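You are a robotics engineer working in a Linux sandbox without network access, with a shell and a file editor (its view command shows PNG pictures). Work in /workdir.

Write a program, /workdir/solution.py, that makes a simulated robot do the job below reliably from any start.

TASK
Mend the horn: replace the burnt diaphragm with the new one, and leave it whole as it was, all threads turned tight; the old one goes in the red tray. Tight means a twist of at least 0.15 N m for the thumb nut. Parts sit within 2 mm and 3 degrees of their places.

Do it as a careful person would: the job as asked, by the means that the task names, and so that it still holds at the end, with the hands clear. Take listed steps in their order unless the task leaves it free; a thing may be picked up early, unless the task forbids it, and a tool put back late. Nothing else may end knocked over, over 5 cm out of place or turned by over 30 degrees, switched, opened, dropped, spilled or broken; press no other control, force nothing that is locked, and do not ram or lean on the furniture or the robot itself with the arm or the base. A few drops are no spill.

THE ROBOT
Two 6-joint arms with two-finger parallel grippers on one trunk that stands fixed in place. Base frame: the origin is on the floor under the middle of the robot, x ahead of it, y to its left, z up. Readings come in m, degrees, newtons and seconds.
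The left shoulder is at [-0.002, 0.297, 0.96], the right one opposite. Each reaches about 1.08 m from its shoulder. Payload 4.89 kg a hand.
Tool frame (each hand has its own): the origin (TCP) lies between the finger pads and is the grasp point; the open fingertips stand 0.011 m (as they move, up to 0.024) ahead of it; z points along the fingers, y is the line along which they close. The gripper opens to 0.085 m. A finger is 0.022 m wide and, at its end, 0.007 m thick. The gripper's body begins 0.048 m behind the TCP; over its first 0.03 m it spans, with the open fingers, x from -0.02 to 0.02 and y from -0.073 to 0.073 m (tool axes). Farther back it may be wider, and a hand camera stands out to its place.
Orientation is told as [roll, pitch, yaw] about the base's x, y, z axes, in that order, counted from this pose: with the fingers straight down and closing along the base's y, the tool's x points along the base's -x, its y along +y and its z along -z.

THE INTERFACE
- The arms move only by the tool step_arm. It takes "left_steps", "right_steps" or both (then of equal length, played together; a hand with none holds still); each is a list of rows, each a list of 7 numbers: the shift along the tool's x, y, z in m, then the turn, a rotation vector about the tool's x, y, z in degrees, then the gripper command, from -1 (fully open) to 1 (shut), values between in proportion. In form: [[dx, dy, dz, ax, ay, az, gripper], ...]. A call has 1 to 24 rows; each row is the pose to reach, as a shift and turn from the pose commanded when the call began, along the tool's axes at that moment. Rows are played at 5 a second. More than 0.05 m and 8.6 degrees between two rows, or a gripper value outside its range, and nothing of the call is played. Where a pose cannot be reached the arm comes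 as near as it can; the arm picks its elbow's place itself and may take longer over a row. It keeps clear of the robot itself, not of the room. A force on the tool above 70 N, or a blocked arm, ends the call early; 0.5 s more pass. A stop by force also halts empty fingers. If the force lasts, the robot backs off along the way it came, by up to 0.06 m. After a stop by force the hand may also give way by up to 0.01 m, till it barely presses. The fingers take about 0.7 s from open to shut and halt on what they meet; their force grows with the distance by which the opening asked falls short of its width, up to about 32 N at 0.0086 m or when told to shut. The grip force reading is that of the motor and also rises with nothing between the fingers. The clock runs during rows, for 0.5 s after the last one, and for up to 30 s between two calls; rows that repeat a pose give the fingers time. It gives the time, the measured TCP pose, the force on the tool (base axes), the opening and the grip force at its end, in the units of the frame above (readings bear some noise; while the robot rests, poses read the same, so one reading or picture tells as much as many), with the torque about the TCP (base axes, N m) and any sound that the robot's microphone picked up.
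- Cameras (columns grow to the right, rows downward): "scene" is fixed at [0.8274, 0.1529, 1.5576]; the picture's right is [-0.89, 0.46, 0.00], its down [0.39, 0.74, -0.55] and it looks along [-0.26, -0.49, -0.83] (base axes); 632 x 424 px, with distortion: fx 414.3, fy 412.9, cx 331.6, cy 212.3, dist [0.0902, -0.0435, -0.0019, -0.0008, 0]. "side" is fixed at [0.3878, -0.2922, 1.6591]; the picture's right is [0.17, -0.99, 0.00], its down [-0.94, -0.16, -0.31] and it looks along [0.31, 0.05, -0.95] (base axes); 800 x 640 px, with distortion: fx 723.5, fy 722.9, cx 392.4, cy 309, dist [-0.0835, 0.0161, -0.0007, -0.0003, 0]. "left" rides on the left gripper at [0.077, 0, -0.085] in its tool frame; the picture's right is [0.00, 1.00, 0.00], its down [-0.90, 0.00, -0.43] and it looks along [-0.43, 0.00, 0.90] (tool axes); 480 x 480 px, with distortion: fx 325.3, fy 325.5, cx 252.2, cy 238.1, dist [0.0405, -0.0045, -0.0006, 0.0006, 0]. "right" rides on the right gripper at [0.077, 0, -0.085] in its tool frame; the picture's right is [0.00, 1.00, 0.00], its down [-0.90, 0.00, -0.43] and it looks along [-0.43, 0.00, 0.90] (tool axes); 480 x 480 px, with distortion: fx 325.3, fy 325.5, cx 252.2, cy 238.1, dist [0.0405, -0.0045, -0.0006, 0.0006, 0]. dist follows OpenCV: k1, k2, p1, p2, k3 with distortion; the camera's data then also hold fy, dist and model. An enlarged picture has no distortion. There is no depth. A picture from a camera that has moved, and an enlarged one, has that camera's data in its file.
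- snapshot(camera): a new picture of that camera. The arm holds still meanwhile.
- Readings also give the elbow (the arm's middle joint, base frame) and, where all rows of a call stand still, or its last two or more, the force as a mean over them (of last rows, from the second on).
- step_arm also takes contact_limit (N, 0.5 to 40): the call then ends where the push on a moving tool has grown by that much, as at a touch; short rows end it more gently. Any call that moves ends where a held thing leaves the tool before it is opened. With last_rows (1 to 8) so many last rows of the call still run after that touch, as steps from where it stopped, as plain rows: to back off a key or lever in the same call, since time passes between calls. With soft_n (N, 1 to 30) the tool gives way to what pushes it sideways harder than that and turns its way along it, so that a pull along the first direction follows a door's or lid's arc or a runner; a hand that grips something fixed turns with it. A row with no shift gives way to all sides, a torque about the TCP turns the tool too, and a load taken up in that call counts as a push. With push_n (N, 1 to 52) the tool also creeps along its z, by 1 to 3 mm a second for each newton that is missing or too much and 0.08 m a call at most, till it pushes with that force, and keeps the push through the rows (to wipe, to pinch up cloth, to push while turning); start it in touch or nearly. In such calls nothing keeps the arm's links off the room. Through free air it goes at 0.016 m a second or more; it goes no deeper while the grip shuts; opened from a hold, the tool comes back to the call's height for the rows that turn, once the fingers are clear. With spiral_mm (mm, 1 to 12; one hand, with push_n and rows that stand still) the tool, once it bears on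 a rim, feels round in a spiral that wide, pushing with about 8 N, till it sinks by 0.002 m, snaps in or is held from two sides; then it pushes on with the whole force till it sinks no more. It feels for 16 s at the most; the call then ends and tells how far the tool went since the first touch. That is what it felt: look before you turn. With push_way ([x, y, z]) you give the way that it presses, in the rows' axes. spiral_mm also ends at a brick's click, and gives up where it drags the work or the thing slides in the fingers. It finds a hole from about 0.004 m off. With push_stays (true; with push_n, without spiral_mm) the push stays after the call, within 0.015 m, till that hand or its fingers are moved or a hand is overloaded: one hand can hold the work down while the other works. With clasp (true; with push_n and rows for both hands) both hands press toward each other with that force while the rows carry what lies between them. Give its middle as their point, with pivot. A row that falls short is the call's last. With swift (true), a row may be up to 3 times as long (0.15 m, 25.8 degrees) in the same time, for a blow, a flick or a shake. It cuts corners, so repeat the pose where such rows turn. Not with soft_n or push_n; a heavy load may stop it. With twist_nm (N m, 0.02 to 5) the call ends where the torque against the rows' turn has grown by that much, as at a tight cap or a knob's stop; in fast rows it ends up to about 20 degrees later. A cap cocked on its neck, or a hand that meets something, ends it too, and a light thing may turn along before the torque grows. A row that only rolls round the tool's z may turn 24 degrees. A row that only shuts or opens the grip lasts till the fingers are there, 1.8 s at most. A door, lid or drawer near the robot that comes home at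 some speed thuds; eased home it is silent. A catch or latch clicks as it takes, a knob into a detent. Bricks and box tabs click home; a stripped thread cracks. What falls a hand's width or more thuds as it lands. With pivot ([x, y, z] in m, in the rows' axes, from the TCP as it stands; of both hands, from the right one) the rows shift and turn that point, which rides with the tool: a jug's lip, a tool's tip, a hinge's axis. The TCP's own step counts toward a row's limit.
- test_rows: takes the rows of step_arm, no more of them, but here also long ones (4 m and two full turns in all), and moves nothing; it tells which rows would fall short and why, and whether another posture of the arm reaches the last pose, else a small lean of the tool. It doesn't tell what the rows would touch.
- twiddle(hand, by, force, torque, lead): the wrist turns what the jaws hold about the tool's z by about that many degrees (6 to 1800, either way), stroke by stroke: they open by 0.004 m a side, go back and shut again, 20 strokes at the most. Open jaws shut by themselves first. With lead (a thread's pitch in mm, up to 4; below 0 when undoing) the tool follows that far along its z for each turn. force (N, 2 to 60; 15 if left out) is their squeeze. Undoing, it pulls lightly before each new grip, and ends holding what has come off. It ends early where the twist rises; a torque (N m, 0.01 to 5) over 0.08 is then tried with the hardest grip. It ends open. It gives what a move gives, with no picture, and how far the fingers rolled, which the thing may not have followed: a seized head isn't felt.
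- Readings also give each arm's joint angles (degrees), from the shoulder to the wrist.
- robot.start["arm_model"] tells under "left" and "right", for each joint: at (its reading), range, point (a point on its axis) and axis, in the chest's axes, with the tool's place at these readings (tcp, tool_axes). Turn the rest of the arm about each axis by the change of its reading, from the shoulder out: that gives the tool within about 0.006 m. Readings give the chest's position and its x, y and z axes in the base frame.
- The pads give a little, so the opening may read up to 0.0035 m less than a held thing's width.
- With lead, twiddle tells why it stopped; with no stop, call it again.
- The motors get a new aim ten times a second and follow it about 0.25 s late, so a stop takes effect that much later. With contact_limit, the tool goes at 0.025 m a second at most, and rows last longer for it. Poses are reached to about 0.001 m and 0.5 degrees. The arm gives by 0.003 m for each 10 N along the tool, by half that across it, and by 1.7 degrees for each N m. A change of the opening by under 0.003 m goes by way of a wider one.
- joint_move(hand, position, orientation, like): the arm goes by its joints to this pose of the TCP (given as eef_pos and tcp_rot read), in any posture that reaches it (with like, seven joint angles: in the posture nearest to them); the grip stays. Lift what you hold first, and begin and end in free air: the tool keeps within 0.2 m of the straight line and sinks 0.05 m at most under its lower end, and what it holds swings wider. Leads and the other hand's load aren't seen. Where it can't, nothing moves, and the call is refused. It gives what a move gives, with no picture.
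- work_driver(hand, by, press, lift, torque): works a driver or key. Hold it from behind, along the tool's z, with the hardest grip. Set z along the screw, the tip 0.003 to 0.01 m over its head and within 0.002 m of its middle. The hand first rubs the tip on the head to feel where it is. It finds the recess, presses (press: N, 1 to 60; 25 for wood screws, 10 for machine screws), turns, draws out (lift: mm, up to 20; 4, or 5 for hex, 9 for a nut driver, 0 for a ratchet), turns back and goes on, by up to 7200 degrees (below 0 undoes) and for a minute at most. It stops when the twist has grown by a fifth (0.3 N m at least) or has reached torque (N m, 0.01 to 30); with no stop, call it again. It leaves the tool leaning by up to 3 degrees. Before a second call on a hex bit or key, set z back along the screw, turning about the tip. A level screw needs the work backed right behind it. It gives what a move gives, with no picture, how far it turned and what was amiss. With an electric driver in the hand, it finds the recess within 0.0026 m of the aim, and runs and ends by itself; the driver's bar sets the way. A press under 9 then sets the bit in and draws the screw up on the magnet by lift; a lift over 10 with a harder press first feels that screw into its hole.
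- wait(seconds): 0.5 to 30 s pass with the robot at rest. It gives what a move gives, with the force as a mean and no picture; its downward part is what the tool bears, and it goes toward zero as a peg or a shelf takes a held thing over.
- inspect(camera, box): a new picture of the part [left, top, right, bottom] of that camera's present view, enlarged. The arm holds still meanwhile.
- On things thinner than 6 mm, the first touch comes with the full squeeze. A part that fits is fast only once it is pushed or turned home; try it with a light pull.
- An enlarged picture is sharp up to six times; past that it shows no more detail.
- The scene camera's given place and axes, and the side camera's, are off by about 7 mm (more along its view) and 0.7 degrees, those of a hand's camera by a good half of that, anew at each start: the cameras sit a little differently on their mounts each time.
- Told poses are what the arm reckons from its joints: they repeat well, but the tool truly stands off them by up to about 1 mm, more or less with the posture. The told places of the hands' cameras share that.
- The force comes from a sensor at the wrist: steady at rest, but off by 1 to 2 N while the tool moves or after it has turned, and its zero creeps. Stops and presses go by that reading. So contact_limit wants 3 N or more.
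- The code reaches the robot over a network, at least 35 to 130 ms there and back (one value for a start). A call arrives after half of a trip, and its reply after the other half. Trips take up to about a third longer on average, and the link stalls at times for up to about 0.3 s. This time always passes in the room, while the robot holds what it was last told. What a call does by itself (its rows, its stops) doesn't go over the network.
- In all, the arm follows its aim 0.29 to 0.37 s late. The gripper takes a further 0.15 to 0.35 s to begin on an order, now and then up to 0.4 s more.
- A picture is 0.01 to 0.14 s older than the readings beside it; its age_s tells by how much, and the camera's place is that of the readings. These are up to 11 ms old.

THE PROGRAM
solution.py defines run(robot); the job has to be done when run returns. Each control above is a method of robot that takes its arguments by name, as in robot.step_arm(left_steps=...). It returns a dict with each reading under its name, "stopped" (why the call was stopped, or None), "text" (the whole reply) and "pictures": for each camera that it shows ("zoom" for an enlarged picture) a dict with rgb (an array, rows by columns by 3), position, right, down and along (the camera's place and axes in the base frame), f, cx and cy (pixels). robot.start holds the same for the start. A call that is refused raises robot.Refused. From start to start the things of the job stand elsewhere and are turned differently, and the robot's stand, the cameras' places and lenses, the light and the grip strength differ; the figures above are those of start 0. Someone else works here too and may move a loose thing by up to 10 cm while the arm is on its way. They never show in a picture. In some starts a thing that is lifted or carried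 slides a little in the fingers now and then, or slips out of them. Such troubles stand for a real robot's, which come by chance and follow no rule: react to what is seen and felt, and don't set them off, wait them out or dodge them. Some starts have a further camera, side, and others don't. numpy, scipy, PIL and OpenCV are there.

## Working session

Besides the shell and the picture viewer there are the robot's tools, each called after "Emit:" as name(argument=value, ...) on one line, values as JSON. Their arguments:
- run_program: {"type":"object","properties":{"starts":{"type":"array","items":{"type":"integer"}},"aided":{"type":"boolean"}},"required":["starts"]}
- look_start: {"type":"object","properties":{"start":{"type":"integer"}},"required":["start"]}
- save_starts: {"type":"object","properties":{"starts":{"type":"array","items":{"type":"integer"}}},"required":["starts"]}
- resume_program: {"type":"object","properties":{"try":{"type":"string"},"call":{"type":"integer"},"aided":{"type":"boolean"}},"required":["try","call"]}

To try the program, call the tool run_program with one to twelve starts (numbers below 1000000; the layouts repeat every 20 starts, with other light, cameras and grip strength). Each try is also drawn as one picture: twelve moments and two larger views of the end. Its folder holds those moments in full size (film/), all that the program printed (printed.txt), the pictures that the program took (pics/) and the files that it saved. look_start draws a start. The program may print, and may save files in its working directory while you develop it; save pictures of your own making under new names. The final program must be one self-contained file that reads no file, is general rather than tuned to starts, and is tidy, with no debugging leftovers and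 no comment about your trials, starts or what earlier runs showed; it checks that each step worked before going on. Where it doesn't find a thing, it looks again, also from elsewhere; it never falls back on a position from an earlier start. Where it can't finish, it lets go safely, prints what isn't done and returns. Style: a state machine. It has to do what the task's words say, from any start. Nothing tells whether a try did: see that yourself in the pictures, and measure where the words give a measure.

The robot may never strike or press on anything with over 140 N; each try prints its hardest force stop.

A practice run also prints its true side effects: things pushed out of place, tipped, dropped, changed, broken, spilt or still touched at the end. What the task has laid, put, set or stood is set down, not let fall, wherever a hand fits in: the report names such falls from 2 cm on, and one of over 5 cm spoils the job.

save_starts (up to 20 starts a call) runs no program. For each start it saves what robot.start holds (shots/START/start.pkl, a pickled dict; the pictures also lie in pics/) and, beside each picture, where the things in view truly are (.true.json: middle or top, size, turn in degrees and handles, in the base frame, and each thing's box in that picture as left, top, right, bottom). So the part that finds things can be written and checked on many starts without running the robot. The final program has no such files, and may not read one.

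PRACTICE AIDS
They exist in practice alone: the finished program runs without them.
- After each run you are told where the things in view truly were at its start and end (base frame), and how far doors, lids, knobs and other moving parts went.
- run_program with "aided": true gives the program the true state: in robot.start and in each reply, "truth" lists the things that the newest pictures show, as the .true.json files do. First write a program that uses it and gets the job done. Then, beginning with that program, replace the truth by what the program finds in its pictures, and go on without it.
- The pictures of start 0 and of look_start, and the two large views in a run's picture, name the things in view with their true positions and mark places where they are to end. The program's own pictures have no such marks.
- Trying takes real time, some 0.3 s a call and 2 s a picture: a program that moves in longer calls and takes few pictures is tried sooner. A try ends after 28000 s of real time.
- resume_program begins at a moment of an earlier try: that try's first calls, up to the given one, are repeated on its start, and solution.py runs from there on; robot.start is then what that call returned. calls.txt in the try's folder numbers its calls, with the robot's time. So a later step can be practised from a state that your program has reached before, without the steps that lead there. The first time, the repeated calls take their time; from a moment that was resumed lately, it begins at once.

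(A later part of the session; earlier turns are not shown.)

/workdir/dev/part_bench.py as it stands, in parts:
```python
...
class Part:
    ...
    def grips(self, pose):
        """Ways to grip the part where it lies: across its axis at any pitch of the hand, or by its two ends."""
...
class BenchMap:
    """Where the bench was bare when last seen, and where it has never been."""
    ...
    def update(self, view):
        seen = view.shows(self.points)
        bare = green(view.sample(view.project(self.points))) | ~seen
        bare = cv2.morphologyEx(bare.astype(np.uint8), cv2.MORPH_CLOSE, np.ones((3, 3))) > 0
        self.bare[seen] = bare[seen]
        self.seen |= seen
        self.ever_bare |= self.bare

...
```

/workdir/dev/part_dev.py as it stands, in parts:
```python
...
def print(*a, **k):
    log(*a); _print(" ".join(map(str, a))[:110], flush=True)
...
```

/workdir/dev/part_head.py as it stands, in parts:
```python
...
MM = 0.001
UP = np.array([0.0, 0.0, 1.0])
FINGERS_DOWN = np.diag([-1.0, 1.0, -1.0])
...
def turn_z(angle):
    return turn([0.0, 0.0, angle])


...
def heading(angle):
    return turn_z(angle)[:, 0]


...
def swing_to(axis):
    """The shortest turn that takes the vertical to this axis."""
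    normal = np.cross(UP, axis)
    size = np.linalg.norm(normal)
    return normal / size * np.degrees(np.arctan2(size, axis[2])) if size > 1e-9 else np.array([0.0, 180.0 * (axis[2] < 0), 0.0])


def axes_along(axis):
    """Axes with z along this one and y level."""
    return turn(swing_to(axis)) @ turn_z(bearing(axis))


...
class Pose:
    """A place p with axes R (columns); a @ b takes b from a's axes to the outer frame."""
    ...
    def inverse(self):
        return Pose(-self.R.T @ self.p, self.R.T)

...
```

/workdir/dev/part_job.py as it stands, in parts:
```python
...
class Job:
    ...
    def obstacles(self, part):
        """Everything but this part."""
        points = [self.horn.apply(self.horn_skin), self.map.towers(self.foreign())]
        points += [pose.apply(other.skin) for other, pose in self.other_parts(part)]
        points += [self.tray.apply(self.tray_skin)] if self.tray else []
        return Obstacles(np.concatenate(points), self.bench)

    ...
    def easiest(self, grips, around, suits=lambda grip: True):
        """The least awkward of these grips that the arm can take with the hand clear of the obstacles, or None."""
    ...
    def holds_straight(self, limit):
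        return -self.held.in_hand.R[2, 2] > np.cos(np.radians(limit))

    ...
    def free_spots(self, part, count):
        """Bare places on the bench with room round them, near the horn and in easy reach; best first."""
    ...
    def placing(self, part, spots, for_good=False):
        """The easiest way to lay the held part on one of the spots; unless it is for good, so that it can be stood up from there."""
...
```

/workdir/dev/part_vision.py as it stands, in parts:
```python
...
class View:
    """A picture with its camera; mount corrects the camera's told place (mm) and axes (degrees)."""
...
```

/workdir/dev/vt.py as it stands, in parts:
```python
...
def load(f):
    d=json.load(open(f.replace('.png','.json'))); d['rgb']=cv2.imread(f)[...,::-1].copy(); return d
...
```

```bash
cd /workdir; sed -n 1,400p dev/part_job.py
```

```text
# ---------------------------------------------------------------- the job

class Job:
    CARRY_HEIGHTS = (0.16, 0.2, 0.26, 0.33)
    SURVEY_HEIGHT = 0.32
    HOVER = 0.045
    ENOUGH_EDGES, ENOUGH_MATCH = 0.6, 0.9
    TIGHT, AIMED_TWIST = 0.17, 0.23

    def __init__(self, robot):
        self.robot = robot
        self.arms = [Arm(robot, "left"), Arm(robot, "right")]
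        self.arm = None
        self.bench = BENCH_GUESS
        self.map = None
        self.horn, self.tray = None, None
        self.horn_skin, self.tray_skin = skin(HORN_SOLIDS), tray_walls()
        self.nuts = [Part(f"thumb nut {k + 1}", NUT_KIND, polished_brass, (8, 26)) for k in range(2)]
        self.cover = Part("back cover", COVER_KIND, blue, (36, 60))
        self.old = Part("burnt diaphragm", DIAPHRAGM_KIND, burnt, (14, 30))
        self.new = Part("new diaphragm", DIAPHRAGM_KIND, steel, (14, 30))
        self.parts = [*self.nuts, self.cover, self.old, self.new]
        self.mounted = {self.cover, self.old, *self.nuts}
        self.held, self.grip_width = None, 0.0

    # ---- where things are

    def on_bench(self, point):
        return np.array([point[0], point[1], self.bench])

    def seat_of(self, part):
        """Where a part belongs on the horn."""
        if part in self.nuts:
            return self.horn @ Pose(np.array([STUDS[self.nuts.index(part)], 0, COVER_TOP]) * MM)
        return self.horn.raised((PLATE_TOP if part is self.cover else RECESS_FLOOR) * MM)

    def other_parts(self, part):
        """The other parts whose places are known, each with its pose."""
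        return [(other, self.seat_of(other) if other in self.mounted else other.pose) for other in self.parts
                if other not in (part, self.held) and (other in self.mounted or other.pose and not other.lost)]

    def foreign(self):
        return self.map.foreign([pose.p for pose in (self.horn, self.tray) if pose])

    def obstacles(self, part):
        """Everything but this part."""
        points = [self.horn.apply(self.horn_skin), self.map.towers(self.foreign())]
        points += [pose.apply(other.skin) for other, pose in self.other_parts(part)]
        points += [self.tray.apply(self.tray_skin)] if self.tray else []
        return Obstacles(np.concatenate(points), self.bench)

    def across_studs(self):
        """The hand's yaw that closes the fingers across the line of the studs."""
        easy = self.arm.easy_yaw(self.horn.p)
        return easy + wrap(self.horn.yaw - easy, 180)

    # ---- moving

    def travel(self, goal, opening=None):
        """Goes to the goal by way of the lowest level at which the hand and its load pass clear of everything."""
        def clearance(pose):
            middles, radii = self.arm.balls(pose, opening or self.arm.opening)
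            load = (pose @ self.held.in_hand).apply(self.held.body.points[::3]) if self.held else np.zeros((0, 3))
            return around.clearance(np.vstack([middles, load]), np.r_[radii, np.zeros(len(load))])

        levels = self.bench + np.array(self.CARRY_HEIGHTS)
        level = levels[0]
        if self.map and not self.arm.is_near(goal):
            around = self.obstacles(self.held)
            wanted = min(0.008, clearance(self.arm.aim), clearance(goal))
            for level in levels:
                way = self.arm.line(self.arm.at_level(self.arm.aim, level), self.arm.at_level(goal, level), 0.02)
                if all(clearance(pose) >= wanted - MM for pose in way):
                    break
            if level > levels[0]: note("   LEVEL", level - self.bench, wanted)  # DEV
        self.arm.travel(goal, level, opening)

    def easiest(self, grips, around, suits=lambda grip: True):
        """The least awkward of these grips that the arm can take with the hand clear of the obstacles, or None."""
        def clearance(pose, opening):
            return around.clearance(*self.arm.balls(pose, opening))

        best = None
        for cost, hand, width in sorted((grip._replace(cost=grip.cost + 0.1 * abs(self.arm.roll_at(grip.hand))) for grip in grips),
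                                        key=lambda grip: grip.cost):
            if best and cost >= best.cost:
                break
            if not self.arm.can_take(hand) or clearance(hand, width) < MM:
                continue
            if not all(clearance(hand.backed(back), width + SPREAD) > MM for back in np.arange(0, self.HOVER, 0.01)):
                continue
            cost += 5 * max(0.0, 9 - clearance(hand.raised(0.008), width + SPREAD) / MM)
            if (best is None or cost < best.cost) and self.arm.can_take(hand.backed(self.HOVER)) and suits(Grip(cost, hand, width)):
                best = Grip(cost, hand, width)
        return best

    # ---- looking

    def with_blockers(self, view):
        if self.held:
            view.blockers.append((self.arm.pose @ self.held.in_hand, self.held.body.hull(2.5)))
        return view

    def snapshot(self):
        view = self.with_blockers(self.arm.snapshot())
        if self.map:
            self.map.update(view)
        return view

    def close_up(self, shape, pose, margin=9):
        return self.arm.close_up(pose.apply(shape.points), margin)

    def stand_over(self, point, offset):
        self.travel(self.arm.upright_at(self.on_bench(point), offset), None if self.held else Arm.FULL_OPENING)

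    def overlook(self, point, height):
        """A picture from above with the point well in view."""
        self.stand_over(point, (0.02, 0, height))
        return self.snapshot()

    def outlooks(self):
        """Places round the horn from which to look over the bench."""
        easy = self.arm.easy_yaw(self.horn.p)
        return [self.horn.p + reach * heading(easy + angle) for reach, angle in ((0.22, 100), (0.1, 180), (0.22, -100))]

    def fixed_views(self):
        for camera in ("scene", "side"):
            if camera in self.robot.start["pictures"]:
                yield View(self.robot.snapshot(camera=camera)["pictures"][camera])

    def is_open_bench(self, point):
        return self.map.at(self.map.top() & ~self.foreign(), point)

    def overviews(self, patches, last):
        """Ever wider looks for a thing, each with its middle: at its last place, all round, where the fixed cameras see it."""
        def places():
            if last is not None:
                yield last.p
            yield from self.outlooks()
            yield from (point for point, _ in best_hints(self.fixed_views(), patches, self.horn.p, 0.6)[:3])

        for place in places():
            if self.arm.distance(place) < 1.1:
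                yield self.overlook(place, self.SURVEY_HEIGHT), self.on_bench(place)

    def sightings(self, patches, last):
        for view, place in self.overviews(patches, last):
            yield from (point for point, _ in rough_search(view, patches, place, 0.25, 0.35)[:2])

    def without_others(self, view, part):
        """The view, set to disregard what the horn hides and what could be taken for the part."""
        view.blockers.append((self.horn, HORN_SOLIDS[1:2]))
        view.lookalikes += [(pose, other.body.hull(3)) for other, pose in self.other_parts(part) if other.colour is part.colour]
        return view

    def hiding_places(self, part):
        """Places, each with a reach, where a part that has been moved or has fallen may lie; likeliest first."""
        on_horn = (self.horn.raised(0.085).p, 0.06)
        from_horn = gap(part.pose.p, self.horn.p) if part.pose else np.inf
        if from_horn < 0.06:
            yield on_horn
        for count, (view, place) in enumerate(self.overviews(part.patches, part.pose)):
            hints = rough_search(self.without_others(view, part), part.patches, place, 0.28, 0.2)
            hints = sorted(hints, key=lambda hint: gap(hint[0], place) - 0.3 * hint[1])
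            yield from ((point + 0.02 * UP, 0.03) for point, _ in hints if self.is_open_bench(point))
            if count == 0 and from_horn < 0.2:
                yield on_horn
                yield from ((self.horn.p + 0.075 * heading(angle) + 0.02 * UP, 0.05) for angle in range(0, 360, 72))

    def locate(self, part):
        """Finds a loose part wherever and however it lies, from three sides and well above everything."""
        part.lost, tried = True, []
        offsets = [(0.03, 0.15), (-0.12, 0.0), (0.03, -0.15)]
        for centre, reach in self.hiding_places(part):
            if any(np.linalg.norm(centre - other) < 0.015 for other in tried):
                continue
            tried.append(centre)
            views = []
            for offset in offsets:
                self.stand_over(centre, (*offset, self.SURVEY_HEIGHT))
                views.append(self.without_others(self.arm.close_up(centre[None], (reach + part.body.radius + 0.012) / MM), part))
            offsets.reverse()
            pose, match = any_pose(views, part.body, part.colour, centre, reach, 0.024)
            dev_views(self, part, views, centre, reach, pose, match)  # DEV
            if match > self.ENOUGH_MATCH:
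                stands = pose.tilt < 7 and abs(pose.p[2] - self.bench) < 0.003
                part.pose, part.lost = Pose(self.on_bench(pose.p)) if stands else pose, False
                self.snapshot()
                return
        raise Setback(f"the {part.name} was not found")

    def measure(self, part, guess):
        """Brings the pose of a part that is right side up near the guess up to date; tells whether it is there."""
        view, axes = self.close_up(part.drawing, guess), guess.R
        if part is self.cover:
            pose, _ = fit([view], COVER_BODY, scan(view, COVER_BODY, guess, {0: (7, 0.7), 1: (7, 0.7)}, axes), [2, 2, 0.2, 0, 0, 0], axes)
            pose = scan(view, COVER_HOLES + Shape(COVER_BODY.rims[2:], COVER_BODY.solids), pose, {5: (90, 0.5)}, axes)
        else:
            pose = scan(view, part.drawing, guess, {0: (7, 0.5), 1: (7, 0.5)}, axes)
        loose = 2.0 * (guess.tilt > 0.1)
        pose, share = fit([view], part.drawing, pose, [2, 2, 0.2 + loose / 2, loose, loose, 2 * (part is self.cover)], axes)
        note("   measure", part.name, pose, share, view=view, draw=[(part.drawing, pose)])  # DEV
        if share > self.ENOUGH_EDGES:
            part.pose, part.lost = pose, False
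        return share > self.ENOUGH_EDGES

    def horn_shapes(self):
        """The horn's round body and its two studs or nuts, as it now is."""
        body = HORN_CLOSED if self.cover in self.mounted else PLATE
        first, second = (NUT.moved(x, COVER_TOP) if nut in self.mounted else STUD.moved(x, 0) for nut, x in zip(self.nuts, STUDS))
        return body, first + second

    def measure_horn(self, yaw_reach):
        """Brings the horn's pose up to date from a close-up; gives the view, or None if it isn't there."""
        body, posts = self.horn_shapes()
        view = self.with_blockers(self.close_up(body + posts, self.horn))
        pose, share = fit([view], body, scan(view, body, self.horn, {0: (7, 0.7), 1: (7, 0.7)}), [2, 2, 0.2, 0, 0, 0])
        pose = scan(view, posts, pose, {5: (yaw_reach, 0.4)})
        pose, _ = fit([view], body + posts, pose, [1, 1, 0.2, 0, 0, 1])
        _, post_share = fit([view], posts, pose, [0.5, 0.5, 0, 0, 0, 0.5])
        note("   horn", pose, share, post_share, view=view, draw=[(body + posts, pose)])  # DEV
        if share < self.ENOUGH_EDGES or post_share < 0.25:
            return None
        self.horn = Pose(self.on_bench(pose.p), pose.R)
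        return view

    def look_at_horn(self, viewpoint, opening=None):
        """Measures the horn from viewpoint(), a pose that goes with the horn's; searches for it if it has been moved."""
        self.travel(viewpoint(), opening)
        view = self.measure_horn(8)
        if view:
            return view
        last = self.horn
        for point in itertools.chain([last.p], self.sightings(HORN_PATCHES, last)):
            self.horn = Pose(point, last.R)
            self.stand_over(point, (0.04, 0, 0.25))
            if self.measure_horn(90):
                self.travel(viewpoint(), opening)
                return self.measure_horn(8) or self.with_blockers(self.close_up(PLATE, self.horn))
            self.horn = last
        raise Setback("the horn was not found")

    def measure_nut(self, nut):
        """The pose of a nut on its stud, at whatever height it has been turned to; None if it isn't there."""
        seat = self.seat_of(nut)
        view = self.close_up(NUT, seat.raised(0.003))
        pose = scan(view, NUT, seat.raised(0.003), {0: (3, 0.5), 1: (3, 0.5), 2: (4, 1)})
        pose, share = fit([view], NUT, pose, [1, 1, 2, 0, 0, 0])
        note("   nut on stud", pose, share, "off seat", np.round((pose.p - seat.p) / MM, 2), view=view, draw=[(NUT, pose)])  # DEV
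        return pose if share > self.ENOUGH_EDGES and gap(pose.p, seat.p) < 0.004 else None

    def find_tray(self):
        for guess in itertools.chain([self.tray.p] if self.tray else [], self.sightings(TRAY_PATCHES, self.tray)):
            self.stand_over(guess, (0.03, 0, 0.18))
            tray = tray_outline(self.snapshot(), guess)
            note("   tray", tray)  # DEV
            if tray:
                self.tray = tray
                return
        raise Setback("the red tray was not found")

    # ---- taking hold

    def upright_grip(self, part, pose, yaw):
        return Grip(0.0, part.hand_for(pose, turn_z(yaw) @ FINGERS_DOWN), part.width)

    def close_on(self, part, grip):
        """Brings the open fingers round a part and shuts them."""
        self.grip_width = grip.width
        self.arm.move(grip.hand.backed(0.03), grip.width + SPREAD)
        if self.arm.feel(grip.hand, step=0.004, force=5):
            self.arm.move(grip.hand.backed(self.HOVER))
            raise Setback(f"the fingers met something beside the {part.name}")
        self.arm.grip(0.0)
        if abs(self.arm.opening - grip.width) > 0.0035:
            note("   opening", self.arm.opening / MM)  # DEV
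            self.let_go()
            raise Setback(f"the fingers missed the {part.name}")
        part.in_hand = grip.hand.inverse() @ part.pose

    def lift(self, part, height):
        """Takes up the gripped part; tells whether it came free."""
        start, mounted = self.arm.aim, self.mounted
        self.held, self.mounted = part, mounted - {part}
        if self.arm.feel(start.raised(height), step=0.002, force=8):
            self.held, self.mounted = None, mounted
            self.arm.move(start)
            return False
        self.check_hold()
        return True

    def still_holds(self):
        return abs(self.arm.opening - self.grip_width) < 0.004

    def check_hold(self):
        if not self.still_holds():
            raise Setback(f"the {self.held.name} has left the fingers")

    def let_go(self):
        """Opens the fingers and draws them back."""
        if self.held:
            self.held.pose, self.held.lost, self.held = self.arm.pose @ self.held.in_hand, True, None
        self.arm.grip(self.grip_width + SPREAD)
        self.arm.move(self.arm.within_reach(self.arm.aim.backed(self.HOVER)), step=0.015)

    def take_stock(self):
        """Notes if the held part has left the fingers, and frees fingers that are shut with no load."""
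        if self.arm and self.arm.asked_opening == 0 and not (self.held and self.still_holds()):
            note("   LOST", self.held and self.held.name, "at", self.arm.pose, self.arm.opening / MM)  # DEV
            self.let_go()

    def hover_over(self, part):
        """Chooses a grip on a loose part and takes the open hand there, short of it."""
        grip = self.easiest(part.grips(part.pose), self.obstacles(part))
        if grip is None:
            raise Setback(f"the hand cannot get at the {part.name}")
        note("   grip", part.name, part.pose, "cost", grip.cost, grip.hand, "in hand", grip.hand.inverse() @ part.pose, grip.width / MM)  # DEV
        self.travel(grip.hand.backed(self.HOVER), grip.width + SPREAD)
        return grip

    def look_closely(self, part):
        if part.pose.tilt > 40:
            return False
        self.hover_over(part)
        return self.measure(part, part.pose)

    def pick(self, part):
        """Takes up a loose part, however it lies."""
        try:
            if part.pose is None or part.lost or not self.look_closely(part):
                self.locate(part)
                self.look_closely(part)
            grip = self.hover_over(part)
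            part.failed_grips.append(grip.hand)
            self.close_on(part, grip)
            if not self.lift(part, 0.024 if part.pose.p[2] > self.bench + 0.04 else 0.012):
                raise Setback(f"the {part.name} does not come free")
            part.failed_grips.clear()
        except Setback:
            part.lost = True
            raise

    def holds_straight(self, limit):
        return -self.held.in_hand.R[2, 2] > np.cos(np.radians(limit))

    def fetch(self, part):
        """Gets a part into the hand, upright along the fingers, laying it down and gripping it anew as often as that takes."""
        for _ in range(6):
            if self.held is None:
                self.pick(part)
            if self.holds_straight(5):
                return
            self.put_down(part)
        raise Setback(f"the {part.name} cannot be set upright")

    def measure_hold(self):
        """Finds how the held part now sits between the fingers; tells whether it could be made out."""
        self.check_hold()
        part, tool = self.held, self.arm.pose
        expected, roll = tool @ part.in_hand, 1.0 * (part is self.cover)
        view = self.close_up(part.drawing, expected)
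        pose = scan(view, part.drawing, expected, {0: (3, 0.4), 1: (1.2, 0.4)}, tool.R)
        free, free_share = fit([view], part.drawing, pose, [3, 1, 3, 0.3, 5, roll], tool.R)
        pose, share = fit([view], part.drawing, pose, [1, 1, 0.2, 0, 0, roll], tool.R)
        note("   hold", part.name, "expected", part.in_hand, "tight", tool.inverse() @ pose, share, "free", tool.inverse() @ free, free_share, view=view, draw=[(part.drawing, pose)])  # DEV
        if share < self.ENOUGH_EDGES or share < free_share - 0.08:
            pose = scan(view, part.drawing, expected, {0: (10, 0.6), 2: (8, 2), 4: (20, 4)}, tool.R)
            pose, share = fit([view], part.drawing, pose, [3, 1, 3, 0.3, 5, 3 * roll], tool.R)
            note("   SLID", tool.inverse() @ pose, share, view=view, draw=[(part.drawing, pose)])  # DEV
        if share > self.ENOUGH_EDGES:
            part.in_hand = tool.inverse() @ pose
        return share > self.ENOUGH_EDGES

    # ---- setting down

    def holding_at(self, point, yaw):
        """The hand's pose that stands the held part upright on this point."""
        axes = turn_z(yaw) @ FINGERS_DOWN
        axes = turn(swing_to(axes @ self.held.in_hand.R[:, 2])).T @ axes
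        return Pose(point - axes @ self.held.in_hand.p, axes)

    def touch_down(self, goal, above):
        """Lowers the hand from above the goal until it bears on something; gives the height left."""
        self.arm.move(goal.raised(above), step=0.015)
        self.check_hold()
        self.arm.feel(goal.raised(-0.005), step=0.0012)
        left = self.arm.pose.p[2] - goal.p[2]
        note("   touch", round(left / MM, 1), "xy off", np.round((self.arm.pose.p - goal.p)[:2] / MM, 1), self.arm.reading("ft_force"))  # DEV
        return left

    def feed_in(self, goal, depth, play):
        """Feeds the held part down into its seat, trying round about if it lands on the rim; tells whether it went in."""
        for offset in [np.zeros(3)] + [play * heading(angle) for angle in (0, 180, 90, 270)]:
            left = self.touch_down(goal.shifted(offset), depth + 0.004)
            for _ in range(3):
                if 0.0015 < left < depth - 0.0012:
                    self.arm.feel(goal.shifted(offset).raised(-0.003), step=0.0012, force=7)
                    left = self.arm.pose.p[2] - goal.p[2]
                    note("   push on", round(left / MM, 1))  # DEV
            self.check_hold()
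```

```bash
cd /workdir; sed -n 400,770p dev/part_job.py
```

```text
            self.check_hold()
            if left <= 0.0015:
                return True
            self.arm.move(self.arm.aim.raised(depth + 0.004 - left), step=0.004)
        return False

    def insert(self, part, goal, depth, play):
        """Puts the held part into a seat that takes it by depth, at goal(); where that fails it is laid down to be gripped anew."""
        for _ in range(2):
            if self.measure_hold() and self.holds_straight(12) and self.feed_in(goal(), depth, play):
                return
        self.put_down(part)
        raise Setback(f"the {part.name} does not go into its seat")

    def free_spots(self, part, count):
        """Bare places on the bench with room round them, near the horn and in easy reach; best first."""
        from_horn, from_arm = self.map.distances(self.horn.p), self.map.distances(self.arm.base)
        room = self.map.depth_in(self.map.bare)
        cost = from_horn - 1.5 * np.minimum(room, part.room + 0.03) - np.minimum(self.map.depth_in(~self.foreign()), 0.16)
        cost[(room < part.room) | (from_horn < 0.15) | (from_arm > 0.8) | (from_arm < 0.42)] = np.inf
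        for kept in self.free_spots(self.cover, 1) if part in self.nuts and self.cover in self.mounted else []:
            cost[self.map.distances(kept) < self.cover.room + 0.03] += 1.0
        spots = []
        while len(spots) < count and np.isfinite(cost.min()):
            spots.append(self.map.points[np.unravel_index(cost.argmin(), cost.shape)])
            cost[self.map.distances(spots[-1]) < 0.05] = np.inf
        return spots

    def placing(self, part, spots, for_good=False):
        """The easiest way to lay the held part on one of the spots; unless it is for good, so that it can be stood up from there."""
        def leads_on(grip):
            pose = grip.hand @ part.in_hand
            wanted = REGRIP_COST * (round(pose.tilt / 90) + 1)
            return for_good or pose.tilt < 45 or self.easiest((g for g in part.grips(pose) if g.cost < wanted), around) is not None

        around = self.obstacles(part)
        grips = [grip._replace(cost=grip.cost + 6 * rank) for rank, spot in enumerate(spots)
                 for grip in part.placings(spot, self.arm.easy_yaw(spot) + np.arange(-150, 151, 15), self.grip_width)]
        return self.easiest(grips, around, leads_on)

    def lay(self, part, spot, for_good=False):
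        """Lays the held part on this spot and looks whether it stands there."""
        grip = self.placing(part, [spot], for_good)
        if grip and self.holds_straight(12):
            self.travel(self.arm.within_reach(grip.hand.raised(0.035)))
            self.measure_hold()
            grip = self.placing(part, [spot], for_good)
        if grip is None:
            raise Setback(f"the hand cannot lay the {part.name} down")
        note("   lay", part.name, "cost", grip.cost, grip.hand, "->", grip.hand @ part.in_hand)  # DEV
        self.travel(self.arm.within_reach(grip.hand.raised(0.035)))
        if self.arm.feel(grip.hand.raised(0.006), step=0.004) or self.touch_down(grip.hand, 0.006) > 0.005:
            self.map.occupy(spot, 0.03)
            raise Setback(f"the {part.name} met something on its way down")
        self.let_go()
        self.map.occupy(spot, part.body.radius)
        if part.pose.tilt < 30:
            self.measure(part, Pose([*part.pose.p[:2], spot[2]], turn_z(part.pose.yaw)))

    def put_down(self, part):
        """Lays the held part on a bare place of the bench."""
        outlooks = itertools.cycle(self.outlooks())
        for _ in range(6):
            spots = self.free_spots(part, 8)
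            grip = self.placing(part, spots)
            if grip is None:
                self.overlook(next(outlooks), self.SURVEY_HEIGHT)
                continue
            spot = min(spots, key=lambda point: gap(point, (grip.hand @ part.in_hand).p))
            self.stand_over(spot, (0.05 if part is self.cover else 0.02, 0, 0.18))
            self.check_hold()
            self.snapshot()
            if self.map.at(self.map.depth_in(self.map.bare), spot) > part.room - 0.012:
                return self.lay(part, spot)
        raise Setback(f"there is no room for the {part.name}")

    # ---- turning the nuts

    def grip_mounted_nut(self, nut, roll):
        """Shuts the fingers on a nut that sits on its stud, the wrist at this roll; gives the nut's height over its seat."""
        def grip(pose):
            return self.upright_grip(nut, pose, self.arm.easy_yaw(pose.p) + roll)

        self.travel(grip(self.seat_of(nut)).hand.raised(0.035), nut.width + SPREAD)
        pose = self.measure_nut(nut)
        if pose is None:
            self.mounted.discard(nut)
            nut.pose, nut.lost = self.seat_of(nut), True
            self.look_at_horn(lambda: grip(self.seat_of(nut)).hand.raised(0.06), nut.width + SPREAD)
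            self.travel(grip(self.seat_of(nut)).hand.raised(0.035))
            pose = self.measure_nut(nut)
        if pose is None:
            raise Setback(f"the {nut.name} is not on its stud")
        self.mounted.add(nut)
        nut.pose = pose
        self.close_on(nut, grip(pose))
        return pose.p[2] - self.seat_of(nut).p[2]

    def turn_nut(self, roll):
        """Rolls the wrist to this angle, following the thread; gives the torque reading there."""
        return self.arm.twist_at(roll, (roll - self.arm.roll) / 360 * THREAD_PITCH * MM)

    def check_nut(self, nut):
        if not self.still_holds():
            raise Setback(f"the {nut.name} is no longer between the fingers")

    def grip_anew(self, nut, roll):
        """Opens the fingers, rolls the wrist back and shuts them again."""
        poses = [self.arm.aim, *self.arm.revolution(roll - self.arm.roll, 0.0)]
        self.arm.send(poses + poses[-1:] * 2, [nut.width + 0.01] * len(poses) + [0.0, 0.0])
        self.check_nut(nut)

    def wring(self, nut):
        """One tightening stroke, in steps that shorten once the nut bites; gives the twist that two readings have reached.

        The wrist's cable adds a torque that changes with the roll; it is read on the way back, with open fingers.
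        """
        self.arm.grip(nut.width + 0.01)
        rolls = np.linspace(-Arm.ROLL_RANGE, Arm.ROLL_RANGE, 7)
        cable = np.polynomial.Polynomial.fit(rolls, [self.arm.twist_at(roll) for roll in rolls], 4)
        self.arm.grip(0.0)
        self.check_nut(nut)
        twists, short_steps = [0.0, 0.0], 0
        while self.arm.roll > 3 - Arm.ROLL_RANGE and twists[-2] < self.AIMED_TWIST and short_steps < 24:
            short_steps += twists[-1] > 0.1
            roll = max(self.arm.roll - (4.0 if short_steps else 22.0), -Arm.ROLL_RANGE)
            twists = sorted(twists + [self.turn_nut(roll) - cable(roll)])
        note("   twists", np.round(cable(rolls), 2), "roll", self.arm.roll, np.round(twists[2:], 2))  # DEV
        return twists[-2]

    # ---- the states

    def find_horn(self):
        centre = np.array([0.65, 0.0, self.bench])
        views = [View(picture) for picture in self.robot.start["pictures"].values()]
        places = [point for point, _ in best_hints(views, HORN_PATCHES, centre, 0.75)[:2]] + [centre + [0, y, 0] for y in (-0.3, 0.0, 0.3)]
        for place in places:
            self.choose_arm(place)
            view = self.overlook(place, self.SURVEY_HEIGHT)
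            for point, _ in rough_search(view, HORN_PATCHES, place, 0.25):
                pair = nut_pair(view, point)
                if pair is None:
                    self.stand_over(point, (-0.02, 0, 0.25))
                    pair = nut_pair(self.close_up(HORN_WHOLE, Pose(point), 30), point)
                if pair is not None:
                    self.horn = Pose(self.on_bench(pair.mean(0)), turn_z(bearing(pair[0] - pair[1])))
                    self.choose_arm(point)
                    return
        raise Setback("the horn was not found")

    def choose_arm(self, point):
        """The nearer arm is to work; the other one is drawn back."""
        arm, idle = sorted(self.arms, key=lambda candidate: candidate.distance(point))
        if arm is not self.arm:
            self.arm = arm
            rest = Pose([idle.base[0] + 0.34, idle.base[1], self.bench + 0.43], FINGERS_DOWN)
            idle.travel(rest, rest.p[2])
            arm.move(arm.at_level(arm.aim, self.bench + self.SURVEY_HEIGHT))

    def calibrate_camera(self):
        top = self.horn.p + COVER_TOP * MM * UP
        easy = self.arm.easy_yaw(top)
        views = []
        for roll, lean, distance in ((0, 18, 0.12), (-80, 0, 0.1), (-20, -12, 0.1), (40, 0, 0.16), (100, 0, 0.1)):
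            self.travel(self.arm.pose_at(top, easy + roll, (0, 0, distance), lean), Arm.FULL_OPENING)
            views.append(self.close_up(HORN_WHOLE, self.horn, 14))
        mount, pose, share = calibrate(views, self.horn)
        note("   mount", mount.round(2), pose, share, view=views[0], draw=[(HORN_WHOLE, pose)])  # DEV
        if share < self.ENOUGH_EDGES:
            raise Setback("the hand camera could not be calibrated on the horn")
        self.arm.mount, self.horn, self.bench = mount, pose, pose.p[2]

    def survey_bench(self):
        """Maps the bench and notes where the new diaphragm and the tray seem to be."""
        views = [self.overlook(place, self.SURVEY_HEIGHT + 0.04) for place in self.outlooks()]
        self.map = BenchMap(self.horn.p)
        for view in views:
            self.map.update(view)
        for point, _ in best_hints(views, TRAY_PATCHES, self.horn.p, 0.45, 0.5)[:1]:
            self.tray = next(filter(None, (tray_outline(view, point) for view in views)), Pose(point))
        hints = best_hints(views, NEW_PATCHES, self.horn.p, 0.45, 0.5)
        self.new.pose = next((Pose(point) for point, _ in hints if self.is_open_bench(point)), None)
        note("   survey", self.new.pose, self.tray, [round(h[1], 2) for h in hints])  # DEV

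    def undo_nut(self, nut):
        if nut not in self.mounted:
            return
        height = self.grip_mounted_nut(nut, -Arm.ROLL_RANGE)
        needed = max(1, int(np.ceil((THREAD_LENGTH - height / MM) / THREAD_PITCH * 180 / Arm.ROLL_RANGE)))
        for count in range(1, needed + 3):
            self.turn_nut(Arm.ROLL_RANGE)
            if count >= needed and self.lift(nut, 0.014):
                return
            self.grip_anew(nut, -Arm.ROLL_RANGE)
        raise Setback(f"the {nut.name} does not come off")

    def take_out(self, part):
        """Lifts the cover or the burnt diaphragm off the horn."""
        def grip():
            return self.upright_grip(part, self.seat_of(part), self.across_studs())

        if part not in self.mounted:
            return
        self.look_at_horn(lambda: grip().hand.raised(0.06), part.width + SPREAD)
        part.pose = self.seat_of(part)
        self.close_on(part, grip())
        if not self.lift(part, 0.024):
            raise Setback(f"the {part.name} does not come free")

    def set_aside(self, part):
        """Sees to it that a part that has been taken off lies on the bench, away from the horn."""
        if self.held is None:
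            self.locate(part)
            if gap(part.pose.p, self.horn.p) > 0.09 + part.body.radius:
                return
            self.pick(part)
        self.put_down(part)
        if part.lost:
            self.locate(part)

    def lies_in_tray(self, part):
        self.find_tray()
        if part.lost or part.pose.tilt > 30 or not self.measure(part, part.pose):
            self.locate(part)
        middle = self.tray.inverse().apply(part.pose.apply(part.body.middle))
        return np.all(np.abs(middle[:2]) < TRAY_SIZE[:2] / 2 - 0.01) and middle[2] < 0.03

    def bin_old(self, part):
        """Sees to it that the burnt diaphragm lies in the tray."""
        if self.held is None:
            if not part.lost and self.lies_in_tray(part):
                return
            self.pick(part)
        self.find_tray()
        self.lay(part, self.tray.p + TRAY_FLOOR * UP, for_good=True)
        if not self.lies_in_tray(part):
            raise Setback("the burnt diaphragm is not in the tray")

    def seat_new(self, part):
        def over_recess():
            return self.holding_at(self.seat_of(part).p, self.across_studs())

        self.fetch(part)
        self.look_at_horn(lambda: over_recess().raised(0.065).shifted(0.02 * heading(self.across_studs())))
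        self.travel(over_recess().raised(0.03))
        self.insert(part, over_recess, (PLATE_TOP - RECESS_FLOOR) * MM, 0.0006)
        self.let_go()
        if not self.measure(part, self.seat_of(part)) or gap(part.pose.p, self.horn.p) > 0.003:
            raise Setback("the new diaphragm is not in its recess")
        self.mounted.add(part)

    def seat_cover(self, part):
        def over_studs():
            poses = [self.seat_of(part) @ Pose(np.zeros(3), turn_z(angle)) @ part.in_hand.inverse() for angle in (0, 180)]
            return next(pose for pose in poses if abs(self.arm.roll_at(pose)) < Arm.ROLL_RANGE - 15)

        self.fetch(part)
        self.look_at_horn(lambda: self.arm.within_reach(over_studs().raised(0.07).shifted(-0.055 * over_studs().R[:, 0])))
        self.arm.move(over_studs().raised(0.035))
        self.insert(part, over_studs, (STUD_TOP - PLATE_TOP) * MM, 0.001)
        self.let_go()
        self.mounted.add(part)
        if not self.measure_horn(8):
            self.mounted.discard(part)
            raise Setback("the back cover is not on its studs")

    def start_nut(self, nut):
        """Sets a nut on its stud and, bearing on it lightly, gives it its first turn."""
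        def on_thread(point):
            return self.holding_at(point + THREAD_LENGTH * MM * UP, self.arm.easy_yaw(point) + Arm.ROLL_RANGE)

        if nut in self.mounted:
            return
        self.fetch(nut)
        view = self.look_at_horn(lambda: on_thread(self.seat_of(nut).p).raised(0.04))
        horn, share = fit([view], STUD.moved(STUDS[self.nuts.index(nut)], 0), self.horn, [0.6, 0.6, 0, 0, 0, 0])
        note("   stud", np.round((horn.p - self.horn.p) / MM, 2), share)  # DEV
        seat = self.seat_of(nut).p + horn.p - self.horn.p
        self.insert(nut, lambda: on_thread(seat), (STUD_TOP - COVER_TOP - THREAD_LENGTH) * MM, 0.0009)
        self.mounted.add(nut)
        self.held = None
        angle = -Arm.ROLL_RANGE - self.arm.roll
        poses = self.arm.revolution(angle, angle / 360 * THREAD_PITCH * MM, (self.arm.aim @ nut.in_hand).p)
        self.arm.play([pose.raised(-0.0008) for pose in poses])
        self.let_go()

    def tighten_nut(self, nut):
        height = self.grip_mounted_nut(nut, Arm.ROLL_RANGE)
        for count in range(int((height / MM - 0.6) / THREAD_PITCH * 180 / Arm.ROLL_RANGE)):
            if count:
                self.grip_anew(nut, Arm.ROLL_RANGE)
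            self.turn_nut(-Arm.ROLL_RANGE)
        twists = [0.0]
        while len(twists) < 5 and max(twists) < self.AIMED_TWIST and sum(twist > self.TIGHT for twist in twists) < 2:
            twists.append(self.wring(nut))
        self.let_go()
        pose = self.measure_nut(nut)
        if max(twists) < self.TIGHT:
            raise Setback(f"the {nut.name} took only {max(twists):.2f} N m")
        if pose is None or pose.p[2] - self.seat_of(nut).p[2] > 0.002:
            raise Setback(f"the {nut.name} has not come down on the cover")

    def inspect_horn(self):
        self.look_at_horn(lambda: self.arm.upright_at(self.horn.p, (0, 0, 0.19)), Arm.FULL_OPENING)

    def withdraw(self):
        """Puts down what is still held and takes the hand up out of the way."""
        self.take_stock()
        if self.held:
            self.put_down(self.held)
        if self.arm:
            self.arm.move(self.arm.at_level(self.arm.aim, self.bench + self.SURVEY_HEIGHT))


# ---------------------------------------------------------------- the state machine

# After a setback the machine goes back by so many states and on from there.
State = namedtuple("State", "goal action part back", defaults=(None, 0))
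MOST_SETBACKS = 6


def plan(job):
    first, second = job.nuts
    return [
        State("find the horn", job.find_horn),
        State("calibrate the hand camera", job.calibrate_camera, back=1),
        State("survey the bench", job.survey_bench),
        State("undo the first nut", job.undo_nut, first),
        State("set the first nut aside", job.set_aside, first),
        State("undo the second nut", job.undo_nut, second),
        State("set the second nut aside", job.set_aside, second),
        State("lift the cover", job.take_out, job.cover),
        State("set the cover aside", job.set_aside, job.cover),
        State("lift the burnt diaphragm", job.take_out, job.old),
        State("put the burnt diaphragm in the tray", job.bin_old, job.old),
        State("seat the new diaphragm", job.seat_new, job.new),
        State("seat the cover", job.seat_cover, job.cover),
        State("start the first nut", job.start_nut, first),
        State("tighten the first nut", job.tighten_nut, first, back=1),
        State("start the second nut", job.start_nut, second),
        State("tighten the second nut", job.tighten_nut, second, back=1),
        State("check the tray", job.bin_old, job.old),
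        State("look the horn over", job.inspect_horn),
    ]


def run(robot):
    job = Job(robot)
    states = plan(job)
    index, setbacks = 0, Counter()
    job, states, index = dev_resume(robot, job, states)  # DEV
    while index < len(states) and setbacks[index] < MOST_SETBACKS:
        state = states[index]
        dev_mark(job, index, state)  # DEV
        try:
            job.take_stock()
            state.action(*[state.part] if state.part else [])
            index += 1
        except (Setback, robot.Refused) as setback:
            print(f"While trying to {state.goal}: {setback}")
            dev_setback(job)  # DEV
            setbacks[index] += 1
            index -= state.back if setbacks[index] < MOST_SETBACKS else 0
    try:
        job.withdraw()
    except (Setback, robot.Refused) as setback:
        print(f"While withdrawing: {setback}")
    left = [state.goal for state in states[index:]]
    print("Not done: " + "; ".join(left) if left else "The horn is mended.")
```

```bash
cd /workdir; cat > dev/t7.py <<'EOF'
import pickle, time, json, glob, sys
src = "".join(open(f"/workdir/dev/part_{n}.py").read() for n in ("head","vision","arm","bench","job"))
exec(src)
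def note(*a, **k): pass
class R:
    class Refused(Exception): pass
    start = pickle.load(open("/workdir/shots/0/start.pkl","rb"))
tr = json.load(open(glob.glob("/workdir/shots/0/pics/*side*.true.json")[0]))
print(json.dumps(tr)[:1500])
EOF
python3 dev/t7.py; ls runs | tail -5; ls runs/$(ls runs | tail -1) | head -20
```

```text
{"time_s": 0.0, "things": [{"name": "horn driver", "centre": [0.688, -0.218, 0.76], "size": [0.156, 0.156, 0.081], "yaw": -73.0, "tilt": 0, "foot_top_z": [0.72, 0.801], "box": [310, 255, 425, 364]}, {"name": "new diaphragm", "centre": [0.744, -0.06, 0.729], "size": [0.046, 0.046, 0.019], "yaw": 29.0, "tilt": 0, "foot_top_z": [0.72, 0.739], "box": [246, 236, 280, 270]}, {"name": "back cover", "centre": [0.688, -0.218, 0.794], "size": [0.102, 0.102, 0.022], "yaw": -73.0, "tilt": 0, "foot_top_z": [0.783, 0.805], "box": [326, 256, 406, 333]}, {"name": "thumb nut", "centre": [0.676, -0.178, 0.803], "size": [0.024, 0.024, 0.032], "yaw": -73.0, "tilt": 0, "foot_top_z": [0.787, 0.819], "box": [322, 280, 342, 302]}, {"name": "thumb nut", "centre": [0.7, -0.258, 0.803], "size": [0.024, 0.024, 0.032], "yaw": -73.0, "tilt": 0, "foot_top_z": [0.787, 0.819], "box": [389, 271, 408, 294]}, {"name": "tray", "top": [0.658, -0.492, 0.724], "size": [0.114, 0.094], "yaw": -64.0}, {"name": "electric cross screwdriver", "centre": [0.717, 0.214, 0.879], "size": [0.042, 0.042, 0.134], "yaw": 0.0, "tilt": 0, "foot_top_z": [0.812, 0.946], "box": [3, 151, 39, 177]}, {"name": "way bar (green end pushed in: it drives in; red: o", "centre": [0.717, 0.209, 0.828], "moves": "slides", "axis": [0.0, -1.0, -0.01], "now": 0.005, "shut_open": [-0.005, 0.005]}, {"name": "electric cross screwdriver shaft", "centre": [0.717, 0.215, 0.775], "moves": "turns", "axis": [0.0, -0.01, 1.0],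 "pivot": [0.718, 0.215, 0.726], 
015_start7
015_start8
016_start10
016_start7
016_start8
calls.txt
film
film.png
hand_0.pkl
hand_1.pkl
hand_2.pkl
pics
printed.txt
solution.py
```

```bash
cd /workdir; cat > dev/t7.py <<'EOF'
import pickle, time, json, glob, sys
src = "".join(open(f"/workdir/dev/part_{n}.py").read() for n in ("head","vision","arm","bench","job"))
exec(src)
def note(*a, **k): pass
class R:
    class Refused(Exception): pass
    start = pickle.load(open("/workdir/shots/0/start.pkl","rb"))
job = Job(R())
job.arm = job.arms[1]
job.horn = Pose([0.688,-0.218,0.72], turn_z(-73))
job.map = BenchMap(job.horn.p)
for cam in ("scene","side"):
    job.map.update(View(R.start["pictures"][cam]))
job.tray = Pose([0.658,-0.492,0.72], turn_z(-64))
job.new.pose = Pose([0.744,-0.06,0.72])
def fmt(a):
    R = a.R if a.R[2, 2] > 0 else a.R @ FINGERS_DOWN
    s = swing_to(R[:, 2])
    return "(%.1f %.1f %.1f|%.1f %.1f y%.1f)" % (*(a.p / MM), s[0], s[1], Pose(a.p, R).yaw)
def T(name, f):
    t = time.process_time(); r = f(); print(name, "%.2fs" % (time.process_time()-t)); return r
around = T("obst", lambda: job.obstacles(job.new))
print(around.tree.n)
g = T("grip new", lambda: job.easiest(job.new.grips(job.new.pose), around)); print(g.cost, fmt(g.hand), g.width)
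spots = T("spots", lambda: job.free_spots(job.nuts[0], 8)); print(np.round(spots,3))
def chain(part, pose):
    job.mounted.discard(part)
    part.pose = pose
    for k in range(5):
        job.held = None
        g = T(" grip", lambda: job.easiest(part.grips(part.pose), job.obstacles(part)))
        if g is None: print("  NO GRIP"); return
        part.in_hand = g.hand.inverse() @ part.pose; job.held = part; job.grip_width = g.width
        print("  grip cost %.0f" % g.cost, fmt(g.hand), "lean %.0f" % (180-g.hand.tilt), "w", g.width, "straight", job.holds_straight(5))
        if job.holds_straight(5): break
        p = T(" place", lambda: job.placing(part, job.free_spots(part, 8)))
        if p is None: print("  NO PLACING"); break
        part.pose = p.hand @ part.in_hand
        print("  place cost %.0f" % p.cost, fmt(p.hand), "lean %.0f" % (180-p.hand.tilt), "tilt %.0f" % part.pose.tilt, np.round(part.pose.p,3))
    job.held = None
nut = job.nuts[0]
for name, pose in [("stand", Pose([0.55,-0.3,0.72])), ("lying", Pose([0.55,-0.3,0.732], axes_along(heading(40)))), ("lying far", Pose([0.85,-0.1,0.732], axes_along(heading(-100)))), ("upside", Pose([0.55,-0.3,0.752], axes_along(-UP))),
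                   ("lying at horn", Pose([0.60,-0.218,0.732], axes_along(heading(90))))]:
    print(name); chain(nut, pose)
job.new.pose=None
for name, pose in [("dia upside", Pose([0.55,-0.3,0.739], axes_along(-UP))), ("dia edge", Pose([0.55,-0.3,0.743], axes_along(heading(10))))]:
    print(name); chain(job.new, pose)
job.new.pose=None; nut.pose=None
for name, pose in [("cover", Pose([0.52,-0.3,0.72])), ("cover upside", Pose([0.52,-0.3,0.7404], axes_along(-UP)))]:
    print(name); chain(job.cover, pose)
EOF
python3 dev/t7.py
```

```text
obst 0.02s
28471
grip new 0.20s
0.33158965336229757 (744.0 -60.0 748.4|0.0 0.0 y15.0) 0.046
spots 0.07s
[[ 0.568 -0.098  0.72 ]
 [ 0.608 -0.066  0.72 ]
 [ 0.552 -0.154  0.72 ]
 [ 0.66  -0.062  0.72 ]
 [ 0.536 -0.218  0.72 ]
 [ 0.564 -0.042  0.72 ]
 [ 0.744 -0.358  0.72 ]
 [ 0.636 -0.018  0.72 ]]
stand
 grip 0.20s
  grip cost 0 (550.0 -300.0 763.5|0.0 0.0 y0.0) lean 0 w 0.0234 straight True
lying
 grip 0.13s
  grip cost 136 (576.6 -277.7 747.2|-19.3 23.0 y40.0) lean 30 w 0.0234 straight False
 place 0.25s
  place cost 168 (585.6 -91.5 748.1|-10.4 28.2 y20.2) lean 30 tilt 90 [ 0.553 -0.104  0.733]
 grip 0.13s
  grip cost 128 (587.4 -90.9 746.8|-12.9 35.2 y20.2) lean 38 w 0.0234 straight False
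 place 0.26s
  place cost 172 (587.4 -90.9 747.6|-12.9 35.2 y20.2) lean 38 tilt 90 [ 0.553 -0.104  0.734]
 grip 0.13s
  grip cost 127 (589.0 -90.3 746.0|-15.5 42.2 y20.2) lean 45 w 0.0234 straight False
 place 0.11s
  place cost 27 (556.3 -102.3 758.4|15.5 -42.2 y20.2) lean 45 tilt 0 [ 0.568 -0.098  0.72 ]
 grip 0.19s
  grip cost 0 (568.0 -98.0 763.5|0.0 0.0 y23.0) lean 0 w 0.0234 straight True
lying far
 grip 0.23s
  grip cost 250 (838.9 -114.3 746.6|-5.2 -29.5 y-10.0) lean 30 w 0.032 straight False
 place 0.32s
  place cost 152 (567.2 -98.3 748.7|1.1 -2.9 y20.2) lean 3 tilt 90 [ 0.562 -0.083  0.732]
 grip 0.14s
  grip cost 151 (573.2 -112.2 750.0|35.2 12.9 y-69.8) lean 37 w 0.0234 straight False
 place 0.26s
  place cost 173 (582.2 -92.8 750.0|-12.9 35.2 y20.2) lean 38 tilt 90 [ 0.553 -0.104  0.732]
 grip 0.15s
  grip cost 141 (584.4 -92.0 749.1|-15.5 42.2 y20.2) lean 45 w 0.0234 straight False
 place 0.10s
  place cost 27 (551.7 -104.0 753.4|15.5 -42.2 y20.2) lean 45 tilt 0 [ 0.568 -0.098  0.72 ]
 grip 0.20s
  grip cost 0 (568.0 -98.0 763.5|0.0 0.0 y20.8) lean 0 w 0.0234 straight True
upside
 grip 0.29s
  grip cost 266 (560.6 -300.0 746.5|0.0 45.0 y0.0) lean 45 w 0.0234 straight False
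 place 0.19s
  place cost 177 (558.1 -101.6 746.6|15.5 -42.2 y20.2) lean 45 tilt 90 [ 0.553 -0.104  0.736]
 grip 0.20s
  grip cost 127 (589.0 -90.3 748.3|-15.5 42.2 y20.2) lean 45 w 0.0234 straight False
 place 0.14s
  place cost 27 (556.4 -102.3 758.4|15.5 -42.2 y20.2) lean 45 tilt 0 [ 0.568 -0.098  0.72 ]
 grip 0.31s
  grip cost 0 (568.0 -98.0 763.5|0.0 0.0 y24.7) lean 0 w 0.0234 straight True
lying at horn
 grip 0.27s
  grip cost 174 (600.0 -181.4 752.5|-45.0 0.0 y90.0) lean 45 w 0.0234 straight False
 place 0.16s
  place cost 27 (548.7 -105.1 756.6|15.5 -42.2 y20.2) lean 45 tilt 0 [ 0.568 -0.098  0.72 ]
 grip 0.30s
  grip cost 0 (568.0 -98.0 763.5|0.0 0.0 y17.9) lean 0 w 0.0234 straight True
dia upside
 grip 0.28s
  grip cost 241 (558.1 -300.0 747.0|0.0 45.0 y0.0) lean 45 w 0.046 straight False
 place 0.29s
  place cost 180 (565.7 -331.9 751.1|-26.1 -36.7 y-35.4) lean 45 tilt 90 [ 0.572 -0.336  0.743]
 grip 0.12s
  grip cost 130 (591.0 -349.9 756.0|26.1 36.7 y-35.4) lean 45 w 0.046 straight False
 place 0.16s
  place cost 30 (569.4 -334.4 744.9|-26.1 -36.7 y-35.4) lean 45 tilt 0 [ 0.58  -0.342  0.722]
 grip 0.20s
  grip cost 0 (580.0 -342.0 750.3|0.0 0.0 y-7.4) lean 0 w 0.046 straight True
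dia edge
 grip 0.15s
  grip cost 129 (570.9 -296.3 757.6|-6.5 36.9 y10.0) lean 38 w 0.046 straight False
 place 0.19s
  place cost 68 (569.4 -334.5 746.0|-26.1 -36.7 y-35.4) lean 45 tilt 8 [ 0.579 -0.341  0.723]
 grip 0.19s
  grip cost 7 (582.0 -343.4 751.2|4.3 6.1 y-35.4) lean 8 w 0.046 straight True
cover
 grip 0.02s
  grip cost 0 (520.0 -300.0 746.8|0.0 0.0 y0.0) lean 0 w 0.056 straight True
cover upside
 grip 0.02s
  NO GRIP
```

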